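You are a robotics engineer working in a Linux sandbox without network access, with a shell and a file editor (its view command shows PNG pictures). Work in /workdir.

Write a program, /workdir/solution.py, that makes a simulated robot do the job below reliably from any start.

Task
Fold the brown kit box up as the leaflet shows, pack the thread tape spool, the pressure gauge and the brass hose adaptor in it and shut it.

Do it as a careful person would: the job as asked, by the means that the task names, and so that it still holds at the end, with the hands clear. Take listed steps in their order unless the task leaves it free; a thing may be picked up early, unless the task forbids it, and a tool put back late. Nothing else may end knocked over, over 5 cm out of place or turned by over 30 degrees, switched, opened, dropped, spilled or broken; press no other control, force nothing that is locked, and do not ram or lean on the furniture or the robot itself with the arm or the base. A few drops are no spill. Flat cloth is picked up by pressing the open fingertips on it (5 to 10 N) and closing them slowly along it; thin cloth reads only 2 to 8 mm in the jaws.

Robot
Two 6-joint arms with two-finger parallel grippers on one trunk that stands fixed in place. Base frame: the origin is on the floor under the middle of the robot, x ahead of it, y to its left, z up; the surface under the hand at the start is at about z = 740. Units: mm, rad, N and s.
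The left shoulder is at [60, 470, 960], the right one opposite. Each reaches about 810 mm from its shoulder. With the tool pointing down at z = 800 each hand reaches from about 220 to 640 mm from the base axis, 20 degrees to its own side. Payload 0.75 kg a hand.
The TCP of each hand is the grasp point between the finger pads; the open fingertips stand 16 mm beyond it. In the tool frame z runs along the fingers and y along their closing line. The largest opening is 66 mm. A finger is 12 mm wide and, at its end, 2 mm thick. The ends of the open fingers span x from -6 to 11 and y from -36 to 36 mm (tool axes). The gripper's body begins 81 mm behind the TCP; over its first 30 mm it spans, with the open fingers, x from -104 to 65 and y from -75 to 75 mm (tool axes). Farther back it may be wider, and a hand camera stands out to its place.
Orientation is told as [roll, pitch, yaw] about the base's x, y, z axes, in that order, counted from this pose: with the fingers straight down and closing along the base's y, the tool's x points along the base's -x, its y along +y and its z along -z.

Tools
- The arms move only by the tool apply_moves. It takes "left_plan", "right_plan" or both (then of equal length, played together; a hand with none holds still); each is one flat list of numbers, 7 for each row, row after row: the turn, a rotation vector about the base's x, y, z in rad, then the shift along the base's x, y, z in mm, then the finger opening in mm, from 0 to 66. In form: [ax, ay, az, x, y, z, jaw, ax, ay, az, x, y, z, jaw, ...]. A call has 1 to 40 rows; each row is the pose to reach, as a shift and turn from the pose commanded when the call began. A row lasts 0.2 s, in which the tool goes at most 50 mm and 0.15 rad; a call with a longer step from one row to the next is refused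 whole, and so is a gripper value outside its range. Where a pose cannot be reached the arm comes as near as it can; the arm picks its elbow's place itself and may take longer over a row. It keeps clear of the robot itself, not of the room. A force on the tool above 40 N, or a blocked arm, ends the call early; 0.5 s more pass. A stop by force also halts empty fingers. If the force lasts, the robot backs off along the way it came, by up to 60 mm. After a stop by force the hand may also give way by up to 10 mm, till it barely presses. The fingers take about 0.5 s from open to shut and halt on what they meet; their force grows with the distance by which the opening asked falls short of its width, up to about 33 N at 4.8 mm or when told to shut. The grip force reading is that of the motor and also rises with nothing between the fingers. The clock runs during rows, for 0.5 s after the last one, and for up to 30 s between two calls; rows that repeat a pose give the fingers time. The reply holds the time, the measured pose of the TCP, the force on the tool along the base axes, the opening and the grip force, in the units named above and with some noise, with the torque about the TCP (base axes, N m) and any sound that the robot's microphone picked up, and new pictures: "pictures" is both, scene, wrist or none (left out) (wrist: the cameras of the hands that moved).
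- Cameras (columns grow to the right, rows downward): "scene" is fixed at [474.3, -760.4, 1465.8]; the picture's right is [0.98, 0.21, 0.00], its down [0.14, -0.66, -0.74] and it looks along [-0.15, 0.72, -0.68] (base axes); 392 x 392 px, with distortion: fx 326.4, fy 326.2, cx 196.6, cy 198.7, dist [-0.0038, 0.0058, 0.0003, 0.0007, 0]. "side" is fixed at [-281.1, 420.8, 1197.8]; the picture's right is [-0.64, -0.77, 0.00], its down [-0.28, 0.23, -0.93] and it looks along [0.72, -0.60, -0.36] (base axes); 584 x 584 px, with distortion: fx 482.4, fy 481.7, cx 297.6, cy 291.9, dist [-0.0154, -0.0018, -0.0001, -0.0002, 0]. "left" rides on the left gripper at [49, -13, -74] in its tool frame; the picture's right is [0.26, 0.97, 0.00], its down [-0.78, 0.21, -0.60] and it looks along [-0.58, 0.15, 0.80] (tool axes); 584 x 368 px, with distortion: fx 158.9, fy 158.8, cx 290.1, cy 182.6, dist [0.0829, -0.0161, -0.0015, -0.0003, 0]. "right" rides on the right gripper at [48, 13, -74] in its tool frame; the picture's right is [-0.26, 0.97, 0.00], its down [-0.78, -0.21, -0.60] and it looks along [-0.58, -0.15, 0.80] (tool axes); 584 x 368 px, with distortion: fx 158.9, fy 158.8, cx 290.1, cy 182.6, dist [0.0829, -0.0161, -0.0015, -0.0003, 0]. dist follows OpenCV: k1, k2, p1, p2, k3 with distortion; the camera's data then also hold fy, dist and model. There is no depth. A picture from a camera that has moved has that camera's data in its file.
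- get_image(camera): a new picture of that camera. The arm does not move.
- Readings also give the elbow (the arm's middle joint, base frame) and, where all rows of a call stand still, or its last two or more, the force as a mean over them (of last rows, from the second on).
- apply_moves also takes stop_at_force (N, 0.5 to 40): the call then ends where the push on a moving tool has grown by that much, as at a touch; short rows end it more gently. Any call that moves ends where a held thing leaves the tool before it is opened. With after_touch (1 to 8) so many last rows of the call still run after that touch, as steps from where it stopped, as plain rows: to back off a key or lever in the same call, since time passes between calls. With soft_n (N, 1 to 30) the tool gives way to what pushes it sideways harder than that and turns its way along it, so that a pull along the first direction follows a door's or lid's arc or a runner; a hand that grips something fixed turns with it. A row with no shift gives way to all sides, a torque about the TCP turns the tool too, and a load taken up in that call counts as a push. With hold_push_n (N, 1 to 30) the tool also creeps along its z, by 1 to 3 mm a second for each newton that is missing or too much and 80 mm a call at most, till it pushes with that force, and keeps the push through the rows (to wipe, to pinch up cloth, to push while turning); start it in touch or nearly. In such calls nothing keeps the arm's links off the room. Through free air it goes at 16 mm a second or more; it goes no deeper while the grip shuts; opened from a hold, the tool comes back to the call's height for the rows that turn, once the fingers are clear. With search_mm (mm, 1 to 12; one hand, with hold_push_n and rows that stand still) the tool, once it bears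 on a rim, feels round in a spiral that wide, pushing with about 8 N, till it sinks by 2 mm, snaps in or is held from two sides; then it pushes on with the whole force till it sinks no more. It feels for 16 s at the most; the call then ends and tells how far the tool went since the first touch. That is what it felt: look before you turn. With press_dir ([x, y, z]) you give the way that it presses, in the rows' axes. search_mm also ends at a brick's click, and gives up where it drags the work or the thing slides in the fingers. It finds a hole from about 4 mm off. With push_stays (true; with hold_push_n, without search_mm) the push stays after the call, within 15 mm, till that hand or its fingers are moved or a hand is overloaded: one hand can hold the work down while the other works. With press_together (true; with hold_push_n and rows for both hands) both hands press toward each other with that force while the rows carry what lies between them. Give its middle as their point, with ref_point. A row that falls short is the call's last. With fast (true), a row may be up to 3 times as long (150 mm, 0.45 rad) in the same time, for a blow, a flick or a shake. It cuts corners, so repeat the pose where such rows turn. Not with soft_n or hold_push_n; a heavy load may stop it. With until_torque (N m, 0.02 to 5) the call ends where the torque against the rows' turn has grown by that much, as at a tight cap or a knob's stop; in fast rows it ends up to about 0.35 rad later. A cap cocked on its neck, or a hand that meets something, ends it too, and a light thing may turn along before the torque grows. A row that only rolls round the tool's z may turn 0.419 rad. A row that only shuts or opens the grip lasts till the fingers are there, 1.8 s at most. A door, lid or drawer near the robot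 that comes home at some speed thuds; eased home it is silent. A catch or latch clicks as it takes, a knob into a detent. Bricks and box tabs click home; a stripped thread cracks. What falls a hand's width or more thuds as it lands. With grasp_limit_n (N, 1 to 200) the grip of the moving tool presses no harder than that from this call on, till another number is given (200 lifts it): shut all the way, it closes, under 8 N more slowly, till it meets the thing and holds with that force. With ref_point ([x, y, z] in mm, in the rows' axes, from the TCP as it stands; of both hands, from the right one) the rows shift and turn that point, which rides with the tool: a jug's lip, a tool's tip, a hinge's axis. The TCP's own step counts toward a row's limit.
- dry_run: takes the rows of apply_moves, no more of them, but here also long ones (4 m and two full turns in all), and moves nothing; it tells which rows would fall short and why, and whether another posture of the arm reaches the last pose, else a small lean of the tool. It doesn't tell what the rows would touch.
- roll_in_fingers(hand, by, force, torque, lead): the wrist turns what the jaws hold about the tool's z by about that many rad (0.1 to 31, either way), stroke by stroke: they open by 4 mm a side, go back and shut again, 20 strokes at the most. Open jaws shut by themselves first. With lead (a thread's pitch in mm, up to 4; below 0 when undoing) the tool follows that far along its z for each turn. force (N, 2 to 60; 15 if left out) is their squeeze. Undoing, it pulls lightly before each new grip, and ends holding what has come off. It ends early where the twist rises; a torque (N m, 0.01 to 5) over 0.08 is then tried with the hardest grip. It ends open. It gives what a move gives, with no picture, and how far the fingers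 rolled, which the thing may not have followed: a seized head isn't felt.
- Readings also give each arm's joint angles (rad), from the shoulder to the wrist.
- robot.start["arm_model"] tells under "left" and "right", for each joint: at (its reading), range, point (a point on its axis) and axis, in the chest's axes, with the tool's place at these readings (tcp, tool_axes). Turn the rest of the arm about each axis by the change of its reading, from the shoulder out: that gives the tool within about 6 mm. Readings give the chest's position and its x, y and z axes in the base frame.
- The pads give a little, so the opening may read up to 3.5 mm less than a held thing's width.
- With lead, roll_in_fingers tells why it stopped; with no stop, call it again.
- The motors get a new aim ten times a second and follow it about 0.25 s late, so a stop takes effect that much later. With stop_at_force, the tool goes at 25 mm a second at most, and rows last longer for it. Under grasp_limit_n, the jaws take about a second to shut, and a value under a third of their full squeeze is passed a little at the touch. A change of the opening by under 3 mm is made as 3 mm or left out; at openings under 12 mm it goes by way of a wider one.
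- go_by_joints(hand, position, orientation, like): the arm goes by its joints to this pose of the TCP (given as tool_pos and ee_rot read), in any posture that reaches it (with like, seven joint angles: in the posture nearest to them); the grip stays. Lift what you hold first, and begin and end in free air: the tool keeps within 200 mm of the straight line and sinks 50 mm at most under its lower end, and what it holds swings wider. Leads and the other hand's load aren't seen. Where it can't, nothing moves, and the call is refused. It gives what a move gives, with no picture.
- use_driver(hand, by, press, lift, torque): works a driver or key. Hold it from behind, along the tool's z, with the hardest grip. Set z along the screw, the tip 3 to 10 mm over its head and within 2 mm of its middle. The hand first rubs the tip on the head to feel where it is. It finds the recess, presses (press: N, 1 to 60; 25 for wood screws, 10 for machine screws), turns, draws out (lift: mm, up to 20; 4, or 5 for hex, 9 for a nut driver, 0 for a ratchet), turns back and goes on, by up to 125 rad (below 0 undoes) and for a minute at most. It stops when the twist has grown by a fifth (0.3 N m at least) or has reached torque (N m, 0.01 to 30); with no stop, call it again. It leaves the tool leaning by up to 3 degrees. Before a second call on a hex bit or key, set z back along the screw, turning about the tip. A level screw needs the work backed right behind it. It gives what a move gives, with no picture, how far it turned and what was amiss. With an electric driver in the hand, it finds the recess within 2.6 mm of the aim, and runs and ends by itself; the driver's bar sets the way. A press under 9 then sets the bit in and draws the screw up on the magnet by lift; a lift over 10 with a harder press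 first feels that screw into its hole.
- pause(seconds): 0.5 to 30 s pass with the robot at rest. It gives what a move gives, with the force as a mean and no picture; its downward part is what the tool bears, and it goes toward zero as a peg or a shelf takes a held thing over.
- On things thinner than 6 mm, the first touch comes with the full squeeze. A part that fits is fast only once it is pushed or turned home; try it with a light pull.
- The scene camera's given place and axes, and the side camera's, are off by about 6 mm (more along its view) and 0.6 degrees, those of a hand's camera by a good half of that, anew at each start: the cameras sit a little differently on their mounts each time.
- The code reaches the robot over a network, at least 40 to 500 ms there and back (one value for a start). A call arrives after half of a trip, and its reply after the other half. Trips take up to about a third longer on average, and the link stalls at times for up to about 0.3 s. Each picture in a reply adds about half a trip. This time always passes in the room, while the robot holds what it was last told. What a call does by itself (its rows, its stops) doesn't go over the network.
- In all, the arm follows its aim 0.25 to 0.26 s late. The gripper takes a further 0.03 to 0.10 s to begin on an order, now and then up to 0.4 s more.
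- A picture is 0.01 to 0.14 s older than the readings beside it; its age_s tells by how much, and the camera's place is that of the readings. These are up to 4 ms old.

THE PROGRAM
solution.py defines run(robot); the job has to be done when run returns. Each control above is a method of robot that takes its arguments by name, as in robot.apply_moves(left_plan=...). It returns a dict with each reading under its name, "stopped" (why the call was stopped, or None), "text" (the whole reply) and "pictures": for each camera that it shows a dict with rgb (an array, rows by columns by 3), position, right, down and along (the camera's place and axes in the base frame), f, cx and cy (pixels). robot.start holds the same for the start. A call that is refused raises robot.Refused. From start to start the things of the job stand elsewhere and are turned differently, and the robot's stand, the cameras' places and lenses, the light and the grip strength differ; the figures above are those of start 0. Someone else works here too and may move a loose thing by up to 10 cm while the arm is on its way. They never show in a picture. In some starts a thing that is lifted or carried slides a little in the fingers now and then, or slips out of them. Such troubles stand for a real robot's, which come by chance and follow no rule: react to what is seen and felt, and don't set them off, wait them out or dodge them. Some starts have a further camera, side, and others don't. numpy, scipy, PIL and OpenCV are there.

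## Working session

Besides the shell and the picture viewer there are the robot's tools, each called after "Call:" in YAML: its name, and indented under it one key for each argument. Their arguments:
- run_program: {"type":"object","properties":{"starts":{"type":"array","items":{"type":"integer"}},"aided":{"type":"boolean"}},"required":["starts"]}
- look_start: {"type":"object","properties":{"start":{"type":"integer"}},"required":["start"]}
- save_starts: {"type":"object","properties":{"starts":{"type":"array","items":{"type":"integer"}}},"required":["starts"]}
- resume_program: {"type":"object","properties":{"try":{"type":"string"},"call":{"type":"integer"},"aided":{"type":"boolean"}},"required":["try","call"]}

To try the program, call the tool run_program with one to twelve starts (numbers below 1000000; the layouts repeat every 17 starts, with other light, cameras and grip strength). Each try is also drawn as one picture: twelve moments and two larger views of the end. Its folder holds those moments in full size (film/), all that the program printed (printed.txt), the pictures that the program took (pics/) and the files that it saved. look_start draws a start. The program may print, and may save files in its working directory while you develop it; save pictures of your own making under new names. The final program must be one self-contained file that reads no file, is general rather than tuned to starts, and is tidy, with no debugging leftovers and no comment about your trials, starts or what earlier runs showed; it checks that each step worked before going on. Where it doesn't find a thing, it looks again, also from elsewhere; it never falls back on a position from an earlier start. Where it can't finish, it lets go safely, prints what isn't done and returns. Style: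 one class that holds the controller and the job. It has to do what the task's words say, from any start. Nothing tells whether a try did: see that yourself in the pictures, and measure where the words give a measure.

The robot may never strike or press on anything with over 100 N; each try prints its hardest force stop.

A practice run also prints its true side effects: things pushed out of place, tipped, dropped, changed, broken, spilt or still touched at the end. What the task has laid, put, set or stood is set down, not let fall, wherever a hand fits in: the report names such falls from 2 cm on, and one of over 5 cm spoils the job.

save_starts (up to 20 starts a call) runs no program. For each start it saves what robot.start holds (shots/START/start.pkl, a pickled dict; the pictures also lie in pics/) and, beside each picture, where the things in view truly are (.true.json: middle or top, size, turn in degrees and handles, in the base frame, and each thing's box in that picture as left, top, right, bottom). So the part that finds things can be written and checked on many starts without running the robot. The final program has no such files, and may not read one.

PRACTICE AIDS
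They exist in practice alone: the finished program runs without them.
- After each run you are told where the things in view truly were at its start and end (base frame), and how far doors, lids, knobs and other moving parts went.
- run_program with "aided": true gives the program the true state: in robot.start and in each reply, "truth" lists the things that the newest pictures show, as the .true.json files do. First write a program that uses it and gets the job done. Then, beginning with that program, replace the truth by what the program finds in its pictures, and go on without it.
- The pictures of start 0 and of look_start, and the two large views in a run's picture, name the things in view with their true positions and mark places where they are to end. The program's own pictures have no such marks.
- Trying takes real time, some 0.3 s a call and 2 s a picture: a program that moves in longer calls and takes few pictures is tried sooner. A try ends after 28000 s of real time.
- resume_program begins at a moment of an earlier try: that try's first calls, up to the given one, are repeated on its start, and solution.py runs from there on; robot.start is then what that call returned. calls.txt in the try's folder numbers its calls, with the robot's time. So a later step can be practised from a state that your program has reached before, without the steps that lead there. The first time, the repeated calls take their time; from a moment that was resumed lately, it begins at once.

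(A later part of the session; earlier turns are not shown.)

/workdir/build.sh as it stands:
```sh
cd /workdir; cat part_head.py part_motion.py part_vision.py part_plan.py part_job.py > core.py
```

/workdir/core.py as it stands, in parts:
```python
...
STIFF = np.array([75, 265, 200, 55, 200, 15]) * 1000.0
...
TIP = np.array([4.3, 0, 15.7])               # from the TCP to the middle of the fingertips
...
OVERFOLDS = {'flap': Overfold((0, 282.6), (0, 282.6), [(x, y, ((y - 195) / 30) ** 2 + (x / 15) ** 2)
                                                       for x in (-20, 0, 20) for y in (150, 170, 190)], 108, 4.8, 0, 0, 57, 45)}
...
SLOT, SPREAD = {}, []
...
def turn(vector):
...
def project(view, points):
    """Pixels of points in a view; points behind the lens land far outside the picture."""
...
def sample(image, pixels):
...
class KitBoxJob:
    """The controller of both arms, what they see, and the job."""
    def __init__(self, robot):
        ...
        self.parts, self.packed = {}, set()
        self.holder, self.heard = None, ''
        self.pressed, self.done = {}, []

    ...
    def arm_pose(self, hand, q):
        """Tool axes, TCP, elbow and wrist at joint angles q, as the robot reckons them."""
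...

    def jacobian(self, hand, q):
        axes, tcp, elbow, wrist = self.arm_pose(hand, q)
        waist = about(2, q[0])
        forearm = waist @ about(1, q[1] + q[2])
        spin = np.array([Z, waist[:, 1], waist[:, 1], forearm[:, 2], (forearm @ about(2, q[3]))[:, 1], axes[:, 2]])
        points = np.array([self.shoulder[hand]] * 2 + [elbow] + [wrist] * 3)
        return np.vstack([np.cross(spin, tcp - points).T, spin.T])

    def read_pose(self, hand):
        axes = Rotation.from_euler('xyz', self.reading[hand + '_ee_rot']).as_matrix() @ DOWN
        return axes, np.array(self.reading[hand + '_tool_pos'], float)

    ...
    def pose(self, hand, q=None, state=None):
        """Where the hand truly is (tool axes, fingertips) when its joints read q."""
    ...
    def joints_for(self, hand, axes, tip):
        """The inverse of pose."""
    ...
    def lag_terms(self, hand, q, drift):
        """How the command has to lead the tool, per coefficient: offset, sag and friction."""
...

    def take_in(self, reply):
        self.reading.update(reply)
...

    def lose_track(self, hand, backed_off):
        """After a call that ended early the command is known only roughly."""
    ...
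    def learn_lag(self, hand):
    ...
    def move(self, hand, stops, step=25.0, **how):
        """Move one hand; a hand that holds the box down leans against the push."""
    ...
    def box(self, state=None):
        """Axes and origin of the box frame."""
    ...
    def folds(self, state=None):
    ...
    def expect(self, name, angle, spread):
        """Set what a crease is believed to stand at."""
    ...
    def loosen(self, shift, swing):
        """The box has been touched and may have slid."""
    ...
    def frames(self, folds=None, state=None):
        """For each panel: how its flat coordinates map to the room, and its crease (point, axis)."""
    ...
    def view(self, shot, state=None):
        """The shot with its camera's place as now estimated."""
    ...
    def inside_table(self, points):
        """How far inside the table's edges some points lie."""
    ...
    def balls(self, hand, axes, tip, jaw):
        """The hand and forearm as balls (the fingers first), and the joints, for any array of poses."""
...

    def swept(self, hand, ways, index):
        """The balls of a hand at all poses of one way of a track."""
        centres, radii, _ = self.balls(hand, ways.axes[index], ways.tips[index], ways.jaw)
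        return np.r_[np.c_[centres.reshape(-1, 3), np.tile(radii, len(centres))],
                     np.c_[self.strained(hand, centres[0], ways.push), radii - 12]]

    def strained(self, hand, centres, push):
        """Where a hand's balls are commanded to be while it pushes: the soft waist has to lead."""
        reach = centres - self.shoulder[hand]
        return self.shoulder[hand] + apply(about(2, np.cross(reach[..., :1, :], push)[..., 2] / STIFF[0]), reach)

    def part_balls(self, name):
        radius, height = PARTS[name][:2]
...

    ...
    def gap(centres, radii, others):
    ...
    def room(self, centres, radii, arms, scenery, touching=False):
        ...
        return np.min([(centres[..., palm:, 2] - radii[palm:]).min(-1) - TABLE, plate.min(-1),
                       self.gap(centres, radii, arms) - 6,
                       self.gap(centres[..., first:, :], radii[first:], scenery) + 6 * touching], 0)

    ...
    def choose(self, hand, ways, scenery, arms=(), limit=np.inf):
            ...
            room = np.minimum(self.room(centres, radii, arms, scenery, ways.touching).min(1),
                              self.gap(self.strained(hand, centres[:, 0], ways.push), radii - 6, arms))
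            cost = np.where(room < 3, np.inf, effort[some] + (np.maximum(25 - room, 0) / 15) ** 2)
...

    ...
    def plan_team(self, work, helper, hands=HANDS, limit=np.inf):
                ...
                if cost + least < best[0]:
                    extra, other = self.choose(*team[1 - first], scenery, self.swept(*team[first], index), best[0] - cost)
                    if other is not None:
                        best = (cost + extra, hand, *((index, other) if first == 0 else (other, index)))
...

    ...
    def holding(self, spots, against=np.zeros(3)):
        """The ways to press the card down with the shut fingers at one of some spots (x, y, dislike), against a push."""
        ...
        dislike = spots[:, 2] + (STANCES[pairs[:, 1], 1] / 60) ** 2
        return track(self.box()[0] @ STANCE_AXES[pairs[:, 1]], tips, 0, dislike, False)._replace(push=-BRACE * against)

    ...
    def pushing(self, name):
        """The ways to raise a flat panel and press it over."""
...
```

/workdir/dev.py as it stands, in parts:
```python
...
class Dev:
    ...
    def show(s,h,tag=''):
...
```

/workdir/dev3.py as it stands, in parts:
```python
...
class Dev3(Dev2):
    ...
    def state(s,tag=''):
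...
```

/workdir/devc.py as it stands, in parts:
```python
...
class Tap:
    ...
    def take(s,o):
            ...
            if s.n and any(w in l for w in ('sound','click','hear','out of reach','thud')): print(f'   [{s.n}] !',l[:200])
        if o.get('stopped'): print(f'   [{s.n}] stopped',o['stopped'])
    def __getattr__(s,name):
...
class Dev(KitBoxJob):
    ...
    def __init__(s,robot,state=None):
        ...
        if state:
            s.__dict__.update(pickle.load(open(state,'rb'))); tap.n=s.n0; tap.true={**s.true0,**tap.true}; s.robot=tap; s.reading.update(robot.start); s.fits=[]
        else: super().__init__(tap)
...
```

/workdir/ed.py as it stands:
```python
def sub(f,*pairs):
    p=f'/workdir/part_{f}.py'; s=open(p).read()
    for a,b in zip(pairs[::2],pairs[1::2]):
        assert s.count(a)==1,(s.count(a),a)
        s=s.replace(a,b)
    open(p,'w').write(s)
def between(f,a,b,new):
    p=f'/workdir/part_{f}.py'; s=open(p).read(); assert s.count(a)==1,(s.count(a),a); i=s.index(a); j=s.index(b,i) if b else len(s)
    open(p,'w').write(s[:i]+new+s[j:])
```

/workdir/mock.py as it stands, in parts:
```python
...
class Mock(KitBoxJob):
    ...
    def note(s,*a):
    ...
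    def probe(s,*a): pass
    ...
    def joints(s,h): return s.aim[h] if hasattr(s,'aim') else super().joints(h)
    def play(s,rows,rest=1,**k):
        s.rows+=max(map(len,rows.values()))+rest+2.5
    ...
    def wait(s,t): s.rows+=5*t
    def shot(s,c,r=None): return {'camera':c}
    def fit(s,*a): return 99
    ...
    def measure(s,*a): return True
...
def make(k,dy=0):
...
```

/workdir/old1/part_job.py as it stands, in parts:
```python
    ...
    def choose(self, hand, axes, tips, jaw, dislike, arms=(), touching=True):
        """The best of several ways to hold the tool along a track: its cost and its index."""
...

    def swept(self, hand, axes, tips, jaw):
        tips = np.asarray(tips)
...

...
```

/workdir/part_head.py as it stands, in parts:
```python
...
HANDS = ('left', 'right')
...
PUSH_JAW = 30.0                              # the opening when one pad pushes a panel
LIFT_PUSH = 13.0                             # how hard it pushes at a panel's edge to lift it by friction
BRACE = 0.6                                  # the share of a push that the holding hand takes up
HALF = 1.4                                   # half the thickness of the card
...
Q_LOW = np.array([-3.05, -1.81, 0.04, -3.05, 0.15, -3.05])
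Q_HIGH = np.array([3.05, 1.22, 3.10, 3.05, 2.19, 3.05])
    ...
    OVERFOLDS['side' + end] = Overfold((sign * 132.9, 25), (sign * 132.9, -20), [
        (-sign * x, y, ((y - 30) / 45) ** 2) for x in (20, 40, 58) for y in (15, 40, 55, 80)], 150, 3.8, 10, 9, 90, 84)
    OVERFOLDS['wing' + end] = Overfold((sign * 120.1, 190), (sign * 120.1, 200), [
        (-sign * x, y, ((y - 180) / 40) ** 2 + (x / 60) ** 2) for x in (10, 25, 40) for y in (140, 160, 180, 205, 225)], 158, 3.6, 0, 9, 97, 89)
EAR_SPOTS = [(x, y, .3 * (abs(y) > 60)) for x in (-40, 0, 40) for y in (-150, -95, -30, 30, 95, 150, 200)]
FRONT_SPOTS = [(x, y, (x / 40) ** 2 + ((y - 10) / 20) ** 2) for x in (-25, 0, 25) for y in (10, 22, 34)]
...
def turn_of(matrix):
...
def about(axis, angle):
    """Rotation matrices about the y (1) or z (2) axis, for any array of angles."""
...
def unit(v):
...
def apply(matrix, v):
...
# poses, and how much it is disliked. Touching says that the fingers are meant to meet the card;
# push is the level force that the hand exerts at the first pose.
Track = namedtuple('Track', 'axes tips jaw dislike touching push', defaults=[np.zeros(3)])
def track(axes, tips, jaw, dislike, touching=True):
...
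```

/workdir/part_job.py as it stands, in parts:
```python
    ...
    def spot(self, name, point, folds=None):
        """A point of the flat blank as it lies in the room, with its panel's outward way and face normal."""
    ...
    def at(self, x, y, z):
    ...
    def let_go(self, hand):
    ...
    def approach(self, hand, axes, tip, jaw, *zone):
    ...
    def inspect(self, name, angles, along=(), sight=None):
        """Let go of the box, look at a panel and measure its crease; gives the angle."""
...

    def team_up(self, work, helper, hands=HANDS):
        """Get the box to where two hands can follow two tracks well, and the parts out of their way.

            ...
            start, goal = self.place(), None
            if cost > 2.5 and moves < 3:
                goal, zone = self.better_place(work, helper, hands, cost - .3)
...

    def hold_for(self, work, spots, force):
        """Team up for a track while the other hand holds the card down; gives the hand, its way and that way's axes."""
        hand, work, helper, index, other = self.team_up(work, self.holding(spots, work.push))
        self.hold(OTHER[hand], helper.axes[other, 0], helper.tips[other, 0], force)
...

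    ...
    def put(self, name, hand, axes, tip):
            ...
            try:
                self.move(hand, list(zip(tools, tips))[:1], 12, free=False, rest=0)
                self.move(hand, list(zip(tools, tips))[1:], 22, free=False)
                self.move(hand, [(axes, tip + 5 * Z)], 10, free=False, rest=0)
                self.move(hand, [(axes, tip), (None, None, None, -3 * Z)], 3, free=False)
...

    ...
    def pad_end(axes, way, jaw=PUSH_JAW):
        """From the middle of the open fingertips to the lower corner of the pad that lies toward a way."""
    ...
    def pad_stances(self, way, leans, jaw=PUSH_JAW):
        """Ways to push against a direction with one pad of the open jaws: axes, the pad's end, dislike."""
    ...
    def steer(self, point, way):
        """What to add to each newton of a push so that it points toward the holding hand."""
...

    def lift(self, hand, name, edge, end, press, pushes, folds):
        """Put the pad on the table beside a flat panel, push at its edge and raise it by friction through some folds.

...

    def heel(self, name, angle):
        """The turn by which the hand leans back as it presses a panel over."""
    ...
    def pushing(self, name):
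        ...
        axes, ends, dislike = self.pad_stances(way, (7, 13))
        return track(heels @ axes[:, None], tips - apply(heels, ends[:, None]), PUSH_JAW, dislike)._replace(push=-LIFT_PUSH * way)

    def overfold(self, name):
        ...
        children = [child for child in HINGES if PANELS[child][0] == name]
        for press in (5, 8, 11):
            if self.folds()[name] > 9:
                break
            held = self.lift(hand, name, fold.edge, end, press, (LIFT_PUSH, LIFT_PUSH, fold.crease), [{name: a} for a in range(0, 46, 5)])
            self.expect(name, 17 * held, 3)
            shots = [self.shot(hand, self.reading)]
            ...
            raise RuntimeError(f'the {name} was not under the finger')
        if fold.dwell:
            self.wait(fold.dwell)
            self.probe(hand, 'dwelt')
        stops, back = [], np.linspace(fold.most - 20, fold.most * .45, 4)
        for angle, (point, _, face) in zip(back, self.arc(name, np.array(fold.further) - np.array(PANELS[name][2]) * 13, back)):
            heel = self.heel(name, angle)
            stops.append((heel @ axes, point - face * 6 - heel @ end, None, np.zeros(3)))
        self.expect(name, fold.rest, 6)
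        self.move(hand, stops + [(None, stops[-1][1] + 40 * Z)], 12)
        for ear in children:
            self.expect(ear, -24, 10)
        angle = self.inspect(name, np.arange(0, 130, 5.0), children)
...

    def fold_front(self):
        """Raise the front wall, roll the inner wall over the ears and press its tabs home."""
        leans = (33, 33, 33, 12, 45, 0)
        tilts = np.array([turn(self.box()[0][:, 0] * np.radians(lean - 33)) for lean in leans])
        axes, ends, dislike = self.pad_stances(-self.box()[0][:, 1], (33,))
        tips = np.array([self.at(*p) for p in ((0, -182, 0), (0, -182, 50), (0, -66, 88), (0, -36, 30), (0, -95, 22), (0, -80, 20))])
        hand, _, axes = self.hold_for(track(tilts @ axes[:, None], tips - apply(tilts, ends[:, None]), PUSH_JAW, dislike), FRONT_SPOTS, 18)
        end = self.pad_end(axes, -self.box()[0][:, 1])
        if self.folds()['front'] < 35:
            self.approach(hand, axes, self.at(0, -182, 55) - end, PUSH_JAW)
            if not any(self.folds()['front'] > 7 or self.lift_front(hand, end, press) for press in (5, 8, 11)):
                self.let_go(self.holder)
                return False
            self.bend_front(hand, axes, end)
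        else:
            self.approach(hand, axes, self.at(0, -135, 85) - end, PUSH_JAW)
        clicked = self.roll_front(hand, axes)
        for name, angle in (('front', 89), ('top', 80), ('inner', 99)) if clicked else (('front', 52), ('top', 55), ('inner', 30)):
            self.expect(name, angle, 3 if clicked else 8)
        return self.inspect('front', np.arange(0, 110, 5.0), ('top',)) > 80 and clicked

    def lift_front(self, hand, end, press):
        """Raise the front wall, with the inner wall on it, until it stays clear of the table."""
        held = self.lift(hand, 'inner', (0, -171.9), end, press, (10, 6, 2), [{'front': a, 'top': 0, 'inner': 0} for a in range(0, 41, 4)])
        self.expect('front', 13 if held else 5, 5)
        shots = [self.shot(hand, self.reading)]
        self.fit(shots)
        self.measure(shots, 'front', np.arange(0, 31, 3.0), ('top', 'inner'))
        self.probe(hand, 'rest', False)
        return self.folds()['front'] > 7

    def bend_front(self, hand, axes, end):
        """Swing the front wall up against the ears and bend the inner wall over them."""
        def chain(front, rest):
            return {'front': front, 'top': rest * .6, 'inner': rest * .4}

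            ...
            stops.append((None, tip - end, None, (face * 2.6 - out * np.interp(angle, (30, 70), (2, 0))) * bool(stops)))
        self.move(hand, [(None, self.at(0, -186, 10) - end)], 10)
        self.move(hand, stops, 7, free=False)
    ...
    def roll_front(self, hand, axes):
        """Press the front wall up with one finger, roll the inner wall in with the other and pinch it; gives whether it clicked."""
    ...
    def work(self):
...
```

```bash
cd /workdir; cat > t5.py <<'E'
from devc import *
import show
d=show.blank('054_start9'); d.__dict__.update(pickle.load(open('runs/054_start9/state19.pkl','rb')))
w=d.pushing('side-'); h=d.holding(OVERFOLDS['side-'].spots,w.push)
def cmd(hand,axes,tip,jaw,F):
    q=d.joints_for(hand,axes,tip); J=d.jacobian(hand,q); lead=J@(J[:3].T@F/STIFF)
    a,t=d.arm_pose(hand,q)[:2]; a=turn(lead[3:])@a; t=t+lead[:3]
    st=d.state.copy(); d.state[:SLOT['box'].start]=0
    c,r,_=d.balls(hand,a,t+a@TIP,jaw); d.state=st
    return c,r,lead
for i,j in((6,3432),(6,3427)):
  for k in (0,1):
    a,ra,la=cmd('right',w.axes[i,0],w.tips[i,0]+w.push/13*10,30,w.push*k); b,rb,lb=cmd('left',h.axes[j,0],h.tips[j,0],0,(h.push-22*Z)*k)
    D=np.linalg.norm(a[:,None]-b,axis=2)-ra[:,None]-rb; print(i,j,k,D.min(),np.unravel_index(D.argmin(),D.shape),la*[1,1,1,57,57,57],lb*[1,1,1,57,57,57])
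  a,ra,_=d.balls('right',w.axes[i,0],w.tips[i,0],30); b,rb,_=d.balls('left',h.axes[j,0],h.tips[j,0],0)
  D=np.linalg.norm(a[:,None]-b,axis=2)-ra[:,None]-rb; print(' true',D.min())
  D=np.linalg.norm(d.strained('right',a,w.push)[:,None]-d.strained('left',b,h.push),axis=2)-ra[:,None]-rb; print(' strained',D.min())
print(d.state[SLOT['left']]*1000,d.state[SLOT['right']]*1000)
E
python3 t5.py; ls runs/053_start9; python3 dry.py runs/053_start9/*.pkl 2>&1 | head
```

```text
6 3432 0 47.533794122016715 (np.int64(10), np.int64(14)) [0. 0. 0. 0. 0. 0.] [0. 0. 0. 0. 0. 0.]
6 3432 1 -1.397951392890846 (np.int64(16), np.int64(21)) [ 57.4 -23.4   4.5  -0.1  -2.   -4.6] [-37.9   1.7 -48.9   4.2   4.9  -2.4]
 true 52.119262106179235
 strained 10.82999632447055
6 3427 0 62.81901063461926 (np.int64(10), np.int64(15)) [0. 0. 0. 0. 0. 0.] [0. 0. 0. 0. 0. 0.]
6 3427 1 10.36770226587381 (np.int64(8), np.int64(15)) [ 57.4 -23.4   4.5  -0.1  -2.   -4.6] [-36.    0.9 -47.7   4.3   4.5  -2.7]
 true 70.09410838492303
 strained 13.790166206857364
[ -10.4    2.5    4.6   37.1   -2.3  -26.1   29.2 -701.7 -542.3 -966.2 -127.1  611.4   -1.1    0.5   -0.3] [    6.1    14.6   -10.9   -17.     22.7   -19.8   601.1  1553.2   155.5 -1176.6  -821.6   423.8     1.     -2.8    -0.2]
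calls.txt
dry.pkl
film
film.png
fits.pkl
out.txt
pics
printed.txt
solution.py
495 289
read [-64.3 -50.9 -37.9 -27.9 -17.7  -4.1   7.8]
4 14 [-39.2 -26.8 -12.4] | 8 3 [-28.9 -28.1 -26.6] | 9 18 [-39.2 -27.   -1.4] | 10 70 [-50.7 -29.7   2.7] | 11 24 [-56.4 -35.1 -11.1] | 12 14 [-57.6 -38.7 -22.8] | 13 76 [-52.7 -33.3  -7. ] | 14 18 [-38.8 -22.6  -1.4] | 15 19 [-36.3 -27.  -11.9] | 16 192 [-64.3 -24.    7.8] | 17 41 [-55.  -32.3 -11.7] | 18 26 [-26.3 -11.5   7.8] | 19 12 [-14.3  -4.8   7.8] | 20 3 [-9.6 -7.1 -6.1] | 
cmd [-59.5 -48.  -37.8 -28.7 -15.5  -4.1   5.1]
nowjaw [-64.3 -50.9 -37.8 -27.7 -17.3  -4.2   7.8]
plate 116 [-38.  -38.  -28.  -26.  -25.1 -21.  -21. ]
[[ -38.    16.   170.8  -61.3  869.6]
 [ -38.    16.   198.5 -266.8  804.6]
 [ -38.    16.   147.3 -133.6  862.4]
 [ -37.1   16.   113.3 -118.3  876.9]
```

```bash
cd /workdir; cat > e1.py <<'E'
from ed import *
between('head','    def jacobian(','    def read_pose(','''    def jacobian(self, hand, q):
        axes, tcp, elbow, wrist = self.arm_pose(hand, q)
        waist = about(2, q[..., 0])
        forearm = waist @ about(1, q[..., 1] + q[..., 2])
        spin = np.stack([waist[..., 2], waist[..., 1], waist[..., 1], forearm[..., 2],
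                         (forearm @ about(2, q[..., 3]))[..., 1], axes[..., 2]], -2)
        levers = np.stack([tcp - self.shoulder[hand]] * 2 + [tcp - elbow] + [tcp - wrist] * 3, -2)
        return np.swapaxes(np.concatenate([np.cross(spin, levers), spin], -1), -1, -2)

''') if 'def jacobian' in open('part_head.py').read() else between('motion','    def jacobian(','    def read_pose(','''    def jacobian(self, hand, q):
        axes, tcp, elbow, wrist = self.arm_pose(hand, q)
        waist = about(2, q[..., 0])
        forearm = waist @ about(1, q[..., 1] + q[..., 2])
        spin = np.stack([waist[..., 2], waist[..., 1], waist[..., 1], forearm[..., 2],
                         (forearm @ about(2, q[..., 3]))[..., 1], axes[..., 2]], -2)
        levers = np.stack([tcp - self.shoulder[hand]] * 2 + [tcp - elbow] + [tcp - wrist] * 3, -2)
        return np.swapaxes(np.concatenate([np.cross(spin, levers), spin], -1), -1, -2)

''')
sub('head','LIFT_PUSH = 13.0                             # how hard it pushes at a panel\'s edge to lift it by friction',
 'LIFT_PUSHES = (14.0, 17.0, 19.0)             # how hard it pushes at a panel\'s edge to lift it by friction, try by try',
 "150, 3.8, 10, 9, 90, 84)","155, 3.8, 8, 8, 93, 87.5)","158, 3.6, 0, 9, 97, 89)","158, 3.6, 0, 8, 96, 89)",
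 "# push is the level force that the hand exerts at the first pose.","# push is the force that the hand exerts at the first pose.",
 "        self.holder, self.heard = None, ''\n","        self.holder, self.heard, self.berth_gap = None, '', 6\n".replace('berth_gap','arm_gap'))
between('motion','    def play(','    def take_in(','''    def commands(self, hand, rows):
        """The poses to command so that a hand follows some rows, each with the state that it leaves."""
        last, drift, (axes, tcp), plan = self.aim[hand], self.drift[hand], self.command[hand], []
        for q, jaw, force in rows:
            if (q < Q_LOW).any() or (q > Q_HIGH).any():
                raise RuntimeError(f'the {hand} arm cannot reach a pose')
            drift, last = np.clip(drift + (q - last) / .002, -1, 1), q
            terms, J = self.lag_terms(hand, q, drift)
            lead = terms @ self.lag[hand] + J @ (J[:3].T @ force / STIFF)
            want = self.arm_pose(hand, q)
            swing, shift = turn_of(turn(lead[3:]) @ want[0] @ axes.T), want[1] + lead[:3] - tcp
            axes = turn(swing * min(1, .148 / (np.linalg.norm(swing) + 1e-9))) @ axes
            tcp = tcp + shift * min(1, 49 / (np.linalg.norm(shift) + 1e-9))
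            plan.append((axes, tcp, jaw, q, drift, force))
        return plan

    def play(self, rows, rest=1, free=True, carrying=False, pictures=None, **options):
        """Run rows for one hand or both; free says that they end touching nothing.

        Card that slips from between the fingers stops the robot too; then the rest of the rows is run.
        """
        count = max(len(own) for own in rows.values()) + rest
        rows = {hand: own + own[-1:] * (count - len(own)) for hand, own in rows.items()}
        plans = {hand: self.commands(hand, own) for hand, own in rows.items()}
        for first in range(0, count, 40):
            call = dict(options, pictures=pictures) if pictures and first + 40 >= count else dict(options)
            for hand, plan in plans.items():
                axes0, tcp0 = self.command[hand]
                call[hand + '_plan'] = [float(v) for axes, tcp, jaw, *_ in plan[first:first + 40]
                                        for v in (*turn_of(axes @ axes0.T), *(tcp - tcp0), np.clip(jaw, 0, 66))]
            reply = self.take_in(self.robot.apply_moves(**call))
            trouble = reply['stopped'] or ''.join(re.findall(r'out of reach.*', reply['text']))
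            row = re.search(r'row (\\d+)', trouble)
            done = min(count, first + (int(row[1]) - 1 if row else 40))
            for hand, plan in plans.items():
                if done:
                    axes, tcp, self.jaw[hand], self.aim[hand], self.drift[hand], self.load[hand] = plan[done - 1]
                    self.command[hand] = (axes, tcp)
                if trouble:
                    self.lose_track(hand, bool(reply['stopped']))
            if 'left the tool' in trouble and not carrying:
                return self.play({hand: own[min(done, count - 1):] for hand, own in rows.items()}, 1, free, False, pictures, **options)
            if trouble:
                self.arm_gap += 8 * ('other arm' in trouble)
                raise RuntimeError(f'a move ended early ({trouble})')
        for hand in plans:
            if free and hand != self.holder:
                self.learn_lag(hand)

''')
between('plan','    def swept(','    def part_balls(','''    def swept(self, hand, ways, index):
        """The balls of a hand at all poses of one way of a track."""
        centres, radii, _ = self.balls(hand, ways.axes[index], ways.tips[index], ways.jaw)
        return np.c_[centres.reshape(-1, 3), np.tile(radii, len(centres))]

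    def strained(self, hand, ways, index):
        """The balls of a hand where it is commanded to be while it pushes: the soft joints have to lead."""
        q = self.joints_for(hand, ways.axes[index, 0], ways.tips[index, 0])
        return self.balls(hand, *self.pose(hand, q + ways.push @ self.jacobian(hand, q)[..., :3, :] / STIFF), ways.jaw)[:2]

''')
sub('plan',"self.gap(centres, radii, arms) - 6,","self.gap(centres, radii, arms) - self.arm_gap,",
"self.gap(self.strained(hand, centres[:, 0], ways.push), radii - 6, arms))","self.gap(*self.strained(hand, ways, some), arms) - self.arm_gap)",
"""                    extra, other = self.choose(*team[1 - first], scenery, self.swept(*team[first], index), best[0] - cost)
""","""                    arms = np.r_[self.swept(*team[first], index), np.c_[self.strained(*team[first], index)]]
                    extra, other = self.choose(*team[1 - first], scenery, arms, best[0] - cost)
""",
"._replace(push=-BRACE * against)","._replace(push=-BRACE * against - 18 * Z)")
between('job','    def lift(','    def heel(','''    def lift(self, hand, name, edge, hinge, last, end, pushes):
        """Put the pad on the table beside a flat panel, push at its edge and raise it by friction about a hinge.

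        The pushes are those along the panel, at first and at last, and across it. Gives whether the pad kept its hold,
        which shows in the jaws being forced open a little.
        """
        def holds():
            return self.reading[hand + '_opening'] > idle + .25 + pushes[1] / 50

        (start, way, _), idle = self.spot(name, edge, {hinge: 0}), self.reading[hand + '_opening']
        aside, outside = self.steer(start, way), start + way * 7 - Z * HALF - end
        self.move(hand, [(None, outside + 7 * Z)])
        self.move(hand, [(None, outside, None, -5 * Z), (None, outside - way * 7),
                         (None, None, None, pushes[0] * (aside - way) - 3.5 * Z)], 4, free=False, rest=2)
        self.probe(hand, 'at edge')
        if holds():
            stops, radius = [], (start - self.frames()[hinge][2]) @ way
            angles = np.degrees(np.cumsum(np.minimum(1.2 + np.arange(40) * .2, 4.4)) / radius)
            for angle in angles[angles < last]:
                point, out, face = self.spot(name, edge, {hinge: angle})
                stops.append((None, point - face * HALF - end, None,
                              np.interp(angle / last, (.2, .8), pushes[:2]) * (aside - out) + face * pushes[2] * min(1, angle / 10)))
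            self.move(hand, stops, 4.5, free=False)
            self.probe(hand, 'lifted')
        held = holds()
        self.move(hand, [(None, self.pose(hand, self.aim[hand])[1] + way * 10 + 6 * Z, None, np.zeros(3)),
                         (None, outside + way * 6 + 45 * Z)], 10, pictures='wrist')
        self.loosen(3, .02)
        return held

''')
sub('job',"._replace(push=-LIFT_PUSH * way)","._replace(push=-LIFT_PUSHES[0] * way)",
"""        for press in (5, 8, 11):
            if self.folds()[name] > 9:
                break
            held = self.lift(hand, name, fold.edge, end, press, (LIFT_PUSH, LIFT_PUSH, fold.crease), [{name: a} for a in range(0, 46, 5)])
""","""        for push in LIFT_PUSHES:
            if self.folds()[name] > 9:
                break
            held = self.lift(hand, name, fold.edge, name, 47, end, (push, LIFT_PUSHES[0] - 1, fold.crease))
""",
"""        if fold.dwell:
            self.wait(fold.dwell)
            self.probe(hand, 'dwelt')
""","""        if fold.dwell:
            for _ in range(4):
                self.wait(1.5)
                reach = self.pose(hand)[1] + self.heel(name, fold.most) @ end - self.frames()[name][2]
                self.note('angle', np.degrees(np.arctan2(reach[2], reach @ way)))
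                if np.degrees(np.arctan2(reach[2], reach @ way)) > fold.most + 3 * harder - 3:
                    break
                self.move(hand, [(None, None, None, self.load[hand] + 2.5 * unit(self.load[hand]))], free=False)
            self.wait(fold.dwell)
            self.probe(hand, 'dwelt')
""",
"    def team_up(self, work, helper, hands=HANDS):","    def team_up(self, work, helper, hands=HANDS, enough=2.5):",
"if cost > 2.5 and moves < 3:","if cost > enough and moves < 3:",
"    def hold_for(self, work, spots, force):","    def hold_for(self, work, spots, force, enough=3):",
"self.team_up(work, self.holding(spots, work.push))","self.team_up(work, self.holding(spots, work.push), HANDS, enough)")
between('job','    def fold_front(','    def bend_front(','''    def fold_front(self):
        """Raise the front wall, roll the inner wall over the ears and press its tabs home."""
        way = -self.box()[0][:, 1]
        tilts = np.array([turn(self.box()[0][:, 0] * np.radians(lean - 33)) for lean in (10, 10, 33, 33, 12, 45, 0)])
        axes, ends, dislike = self.pad_stances(way, (33,))
        tips = np.array([self.at(0, *p) for p in ((-182, 0), (-182, 50), (-186, 10), (-66, 88), (-36, 30), (-95, 22), (-80, 20))])
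        ways = track(tilts @ axes[:, None], tips - apply(tilts, ends[:, None]), PUSH_JAW, dislike - 1.2)._replace(push=-11 * way)
        hand, _, steep = self.hold_for(ways, FRONT_SPOTS, 18, 6)
        way = -self.box()[0][:, 1]
        axes = turn(self.box()[0][:, 0] * np.radians(33 - 10)) @ steep
        end = self.pad_end(axes, way)
        if self.folds()['front'] < 35:
            self.approach(hand, steep, self.at(0, -184, 55) - self.pad_end(steep, way), PUSH_JAW)
            if not any(self.folds()['front'] > 8 or self.lift_front(hand, self.pad_end(steep, way), push - 3) for push in LIFT_PUSHES):
                self.let_go(self.holder)
                return False
            self.bend_front(hand, axes, end)
        else:
            self.approach(hand, axes, self.at(0, -135, 85) - end, PUSH_JAW)
        clicked = self.roll_front(hand, axes)
        for name, angle in (('front', 89), ('top', 80), ('inner', 99)) if clicked else (('front', 52), ('top', 55), ('inner', 30)):
            self.expect(name, angle, 3 if clicked else 8)
        return self.inspect('front', np.arange(0, 110, 5.0), ('top',)) > 80 and clicked

    def lift_front(self, hand, end, push):
        """Raise the front wall, with the inner wall on it, until it stays clear of the table."""
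        held = self.lift(hand, 'inner', (0, -171.9), 'front', 43, end, (push, 7, 2))
        self.expect('front', 13 if held else 3, 4)
        shots = [self.shot(hand, self.reading)]
        self.fit(shots)
        self.measure(shots, 'front', np.arange(0, 31, 3.0), ('top', 'inner'))
        self.probe(hand, 'rest', False)
        return self.folds()['front'] > 8

''')
sub('job',"self.move(hand, [(None, self.at(0, -186, 10) - end)], 10)","self.move(hand, [(axes, self.at(0, -190, 35) - end), (None, self.at(0, -186, 10) - end)], 10)")
s=open('part_job.py').read()
s=s.replace("self.move(hand, list(zip(tools, tips))[:1], 12, free=False, rest=0)","self.move(hand, list(zip(tools, tips))[:1], 12, free=False, carrying=True, rest=0)").replace("self.move(hand, list(zip(tools, tips))[1:], 22, free=False)","self.move(hand, list(zip(tools, tips))[1:], 22, free=False, carrying=True)").replace("self.move(hand, [(axes, tip + 5 * Z)], 10, free=False, rest=0)","self.move(hand, [(axes, tip + 5 * Z)], 10, free=False, carrying=True, rest=0)")
open('part_job.py','w').write(s)
E
python3 e1.py && sh build.sh && sed -i "s/        if o.get('stopped'): print(f'   \[{s.n}\] stopped',o\['stopped'\])/        if o.get('stopped'): print(f'   [{s.n}] stopped',o['stopped'],o['left_force'],o['right_force'])/; s/s.reading.update(robot.start); s.fits=\[\]/s.reading.update(robot.start); s.fits=[]; s.__dict__.setdefault('arm_gap',6)/" devc.py && (OMP_NUM_THREADS=1 timeout 570 python3 mock.py "[0,1,2,3,4,5,6,7,8]" > m1.txt 2>&1 & OMP_NUM_THREADS=1 timeout 570 python3 mock.py "[9,10,11,12,13,14,15,16]" > m2.txt 2>&1; wait; cat m1.txt m2.txt | cut -c1-700)
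```

```text
Traceback (most recent call last):
  File "/workdir/e1.py", line 21, in <module>
    sub('head','LIFT_PUSH = 13.0                             # how hard it pushes at a panel\'s edge to lift it by friction',
    ~~~^^^^^^^^^^^^^^^^^^^^^^^^^^^^^^^^^^^^^^^^^^^^^^^^^^^^^^^^^^^^^^^^^^^^^^^^^^^^^^^^^^^^^^^^^^^^^^^^^^^^^^^^^^^^^^^^^^^^^^
  File "/workdir/ed.py", line 4, in sub
    assert s.count(a)==1,(s.count(a),a)
           ^^^^^^^^^^^^^
AssertionError: (0, "        self.holder, self.heard = None, ''\n")
```

```bash
cd /workdir; python3 - <<'E'
s=open('e1.py').read()
s=s.replace('''first pose.",
 "        self.holder''','''first pose.")
sub('motion',"        self.holder''')
open('e1.py','w').write(s)
E
python3 e1.py && sh build.sh && sed -i "s/        if o.get('stopped'): print(f'   \[{s.n}\] stopped',o\['stopped'\])/        if o.get('stopped'): print(f'   [{s.n}] stopped',o['stopped'],o['left_force'],o['right_force'])/; s/s.reading.update(robot.start); s.fits=\[\]/s.reading.update(robot.start); s.fits=[]; s.__dict__.setdefault('arm_gap',6)/" devc.py && (OMP_NUM_THREADS=1 timeout 570 python3 mock.py "[0,1,2,3,4,5,6,7,8]" > m1.txt 2>&1 & OMP_NUM_THREADS=1 timeout 570 python3 mock.py "[9,10,11,12,13,14,15,16]" > m2.txt 2>&1; wait; cat m1.txt m2.txt | cut -c1-700)
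```

```text
0 79s sim 705s  side+:1.4 >l(392,153,189) side-:1.4 fe-:0.5 be+:1.3 >l(423,153,159) fe+:0.6 >l(423,215,159) be-:0.7 >l(423,122,204) >l(423,29,219) front wall:4.7 >l(454,60,159) wing-:1.2 >l(454,153,174) wing+:2.5 flap:5.1 >l(361,-2,204) adaptor:0.2 >l(361,-33,189) spool:0.2 [ga r 601,-320] again gauge:0.7 lid:0.7
1 79s sim 717s  side-:2.4 [ga r 480,-380] >r(392,-95,-15) side+:1.8 fe+:0.6 >l(454,-2,-30) be-:0.6 fe-:0.9 >l(392,60,0) be+:0.6 [ad r 420,-480] >r(454,-95,-30) >r(423,-64,-45) front wall:4.4 >r(392,-126,-45) wing-:2.1 >r(392,-33,15) wing+:2.7 flap:4.3 adaptor:0.2 spool:0.2 >l(392,-64,-0) gauge:0.6 lid:0.5
2 97s sim 748s  side+:1.5 side-:2.7 be+:0.6 be-:2.2 fe-:2.6 >l(330,29,-8) fe+:0.6 [ga r 620,-400] [ad r 480,-460] >r(454,-95,-23) >r(392,-64,-38) front wall:4.7 >r(330,-64,-68) wing-:1.0 >l(330,91,-113) wing+:1.2 >l(361,215,-158) flap:3.9 >l(330,-2,-158) adaptor:0.2 spool:0.5 >l(392,-2,-173) gauge:0.8 lid:0.6
While trying to lock the front wall: a part of the box is out of reach.
3 31s sim 365s  [ga r 582,-260] [ad r 500,-220] [sp l 340,20] [sp r 560,-180] >l(454,29,63) side-:0.5 side+:2.3 be-:1.1 fe-:1.9 be+:2.5 >l(454,122,93) fe+:0.7 FAILED 
While trying to pack the adaptor: the adaptor is out of reach.
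4 83s sim 734s  [sp r 561,-200] [ad r 621,-259] >l(454,91,25) side-:1.2 >l(485,122,85) side+:2.5 fe+:1.0 >l(423,91,40) be+:0.7 be-:0.9 fe-:1.6 [ga r 682,-220] >l(423,29,55) front wall:12.0 >r(423,29,40) wing+:1.4 >l(547,153,115) wing-:1.6 >l(485,246,130) flap:5.0 [ad r 481,-99] again [ga r 462,61] [sp r 401,-0] [ad l 643,98] [sp l 381,380] [ga l 321,300] >l(454,-33,220) FAILED 
5 80s sim 679s  side+:1.2 [ga r 560,-400] >l(392,122,198) side-:1.4 fe-:0.5 be+:1.3 >l(392,122,153) fe+:0.6 >l(392,-2,153) be-:0.5 >l(361,29,213) front wall:4.7 >r(330,60,243) wing+:1.3 wing-:2.9 >l(392,215,198) flap:3.9 >l(330,-2,183) adaptor:0.2 spool:0.2 gauge:0.6 lid:0.8
While trying to fold the front ear+: there is no place for the gauge.
6 7s sim 151s  >l(392,153,38) side+:0.7 side-:2.3 be+:0.8 FAILED 
While trying to lock the front wall: a part of the box is out of reach.
7 37s sim 265s  side+:0.9 >l(392,184,184) side-:1.4 fe-:0.5 be+:1.4 >l(423,215,154) be-:1.2 fe+:0.7 FAILED 
While trying to lock the front wall: a part of the box is out of reach.
8 36s sim 274s  side+:1.4 >l(454,60,26) side-:1.2 be+:0.9 be-:1.7 fe-:1.8 >l(361,-2,-4) fe+:0.6 FAILED 
9 87s sim 676s  side-:1.7 >l(423,-33,-35) side+:3.2 fe+:0.5 be-:0.7 fe-:0.8 >r(392,60,-5) be+:0.6 [ga r 600,-440] >r(454,-95,-20) >r(423,-33,-35) front wall:4.9 >r(423,-250,-5) wing-:2.4 >r(454,-64,25) wing+:2.0 flap:4.3 adaptor:0.3 spool:0.2 >r(423,-126,25) gauge:0.4 lid:1.4
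While trying to fold the front ear+: there is no place for the spool.
10 12s sim 153s  side+:2.8 [ad r 602,-278] [ga r 540,-199] >l(454,29,11) side-:1.6 FAILED 
While trying to lock the front wall: a part of the box is out of reach.
11 31s sim 297s  side+:2.6 [ad r 580,-260] >l(423,91,35) side-:1.0 be+:0.7 be-:1.0 fe-:1.6 >l(330,91,-25) fe+:1.2 FAILED 
12 69s sim 713s  >l(454,29,-24) side-:2.3 [sp r 560,-360] [ad r 400,-380] >r(423,-95,-9) side+:2.3 fe+:0.7 be-:1.4 >l(454,91,6) be+:0.7 fe-:3.0 >l(454,-95,-24) front wall:6.3 >r(423,-250,-9) wing-:2.5 >r(454,-64,21) wing+:1.9 flap:4.6 adaptor:0.2 spool:0.2 >r(423,-95,6) gauge:2.0 lid:0.7
While trying to fold the side-: there is no place for the gauge.
13 4s sim 24s  [ad r 600,-300] FAILED 
14 77s sim 734s  side-:0.6 >l(423,-2,-52) side+:3.5 be-:1.1 fe-:1.2 fe+:1.7 >l(392,60,-7) be+:1.1 [sp r 480,-460] [ga r 400,-540] [ad r 600,-440] >r(454,-95,-22) >r(423,-33,-37) front wall:4.8 >r(423,-250,-7) wing-:2.4 >r(392,-64,8) wing+:2.0 flap:5.1 adaptor:0.2 spool:0.2 gauge:0.6 lid:0.7
15 110s sim 702s  side-:1.5 >r(485,60,85) side+:1.8 >l(485,122,85) fe+:1.0 >l(454,91,40) be+:0.7 be-:0.9 >l(423,29,40) fe-:0.9 [ad r 500,-460] >r(454,-95,-20) >r(423,-33,-35) front wall:5.0 >r(361,-157,-35) wing-:2.8 wing+:3.1 flap:5.2 adaptor:0.2 spool:0.2 [ga r 378,-380] again gauge:0.4 lid:2.3
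While trying to pack the adaptor: there is no place for the adaptor.
16 83s sim 555s  >l(392,91,5) side+:1.5 >l(423,91,35) side-:0.8 be+:0.7 be-:1.0 fe-:1.6 >l(330,29,-10) fe+:0.6 [ga r 400,-420] >r(423,-2,-40) front wall:4.8 >l(330,-33,-70) wing-:0.9 >l(330,60,-115) wing+:1.6 >l(361,215,-175) >l(361,277,-175) flap:3.8 FAILED 
```

```bash
cd /workdir; cat > t6.py <<'E'
import mock,tools
from core import *
ims=[]
for k in range(17):
    d=mock.make(k); sc=.3
    st=tools.load(k)
    shots=[KitBoxJob.shot(d,c,st) for c in d.fixed]
    ys,xs=np.meshgrid(np.arange(750,-650,-1/sc),np.arange(1000,0,-1/sc))
    P=np.stack([xs,ys,0*xs+740],-1)
    im=np.zeros(xs.shape+(3,),np.float32)
    for s in shots[::-1]:
        v=sample(s['image'],project(d.view(s),P)); m=v.sum(2)>0; im[m]=v[m]
    im=np.clip(im,0,255).astype(np.uint8).copy()
    px=lambda p:(int((750-p[1])*sc),int((1000-p[0])*sc))
    e=(abs(d.inside_table(P))<2); im[e]=(255,255,0)
    for p in d.obstacles[d.obstacles[:,2]<745]: cv2.circle(im,px(p),1,(255,0,0),-1)
    for h in HANDS: cv2.circle(im,px(d.shoulder[h]),4,(0,255,255),-1); cv2.circle(im,px(d.shoulder[h]),int(590*sc),(0,255,255),1)
    for n,p in d.parts.items(): cv2.circle(im,px(p),7,(255,0,255),1)
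    cv2.putText(im,str(k),(5,20),0,.7,(255,255,0),2)
    ims.append(im)
tools.sheet([ims[i] for i in (0,1,2,5,8,16,3,4,6,10,11,13)],3)
E
python3 t6.py
```

```text
(no output)
```

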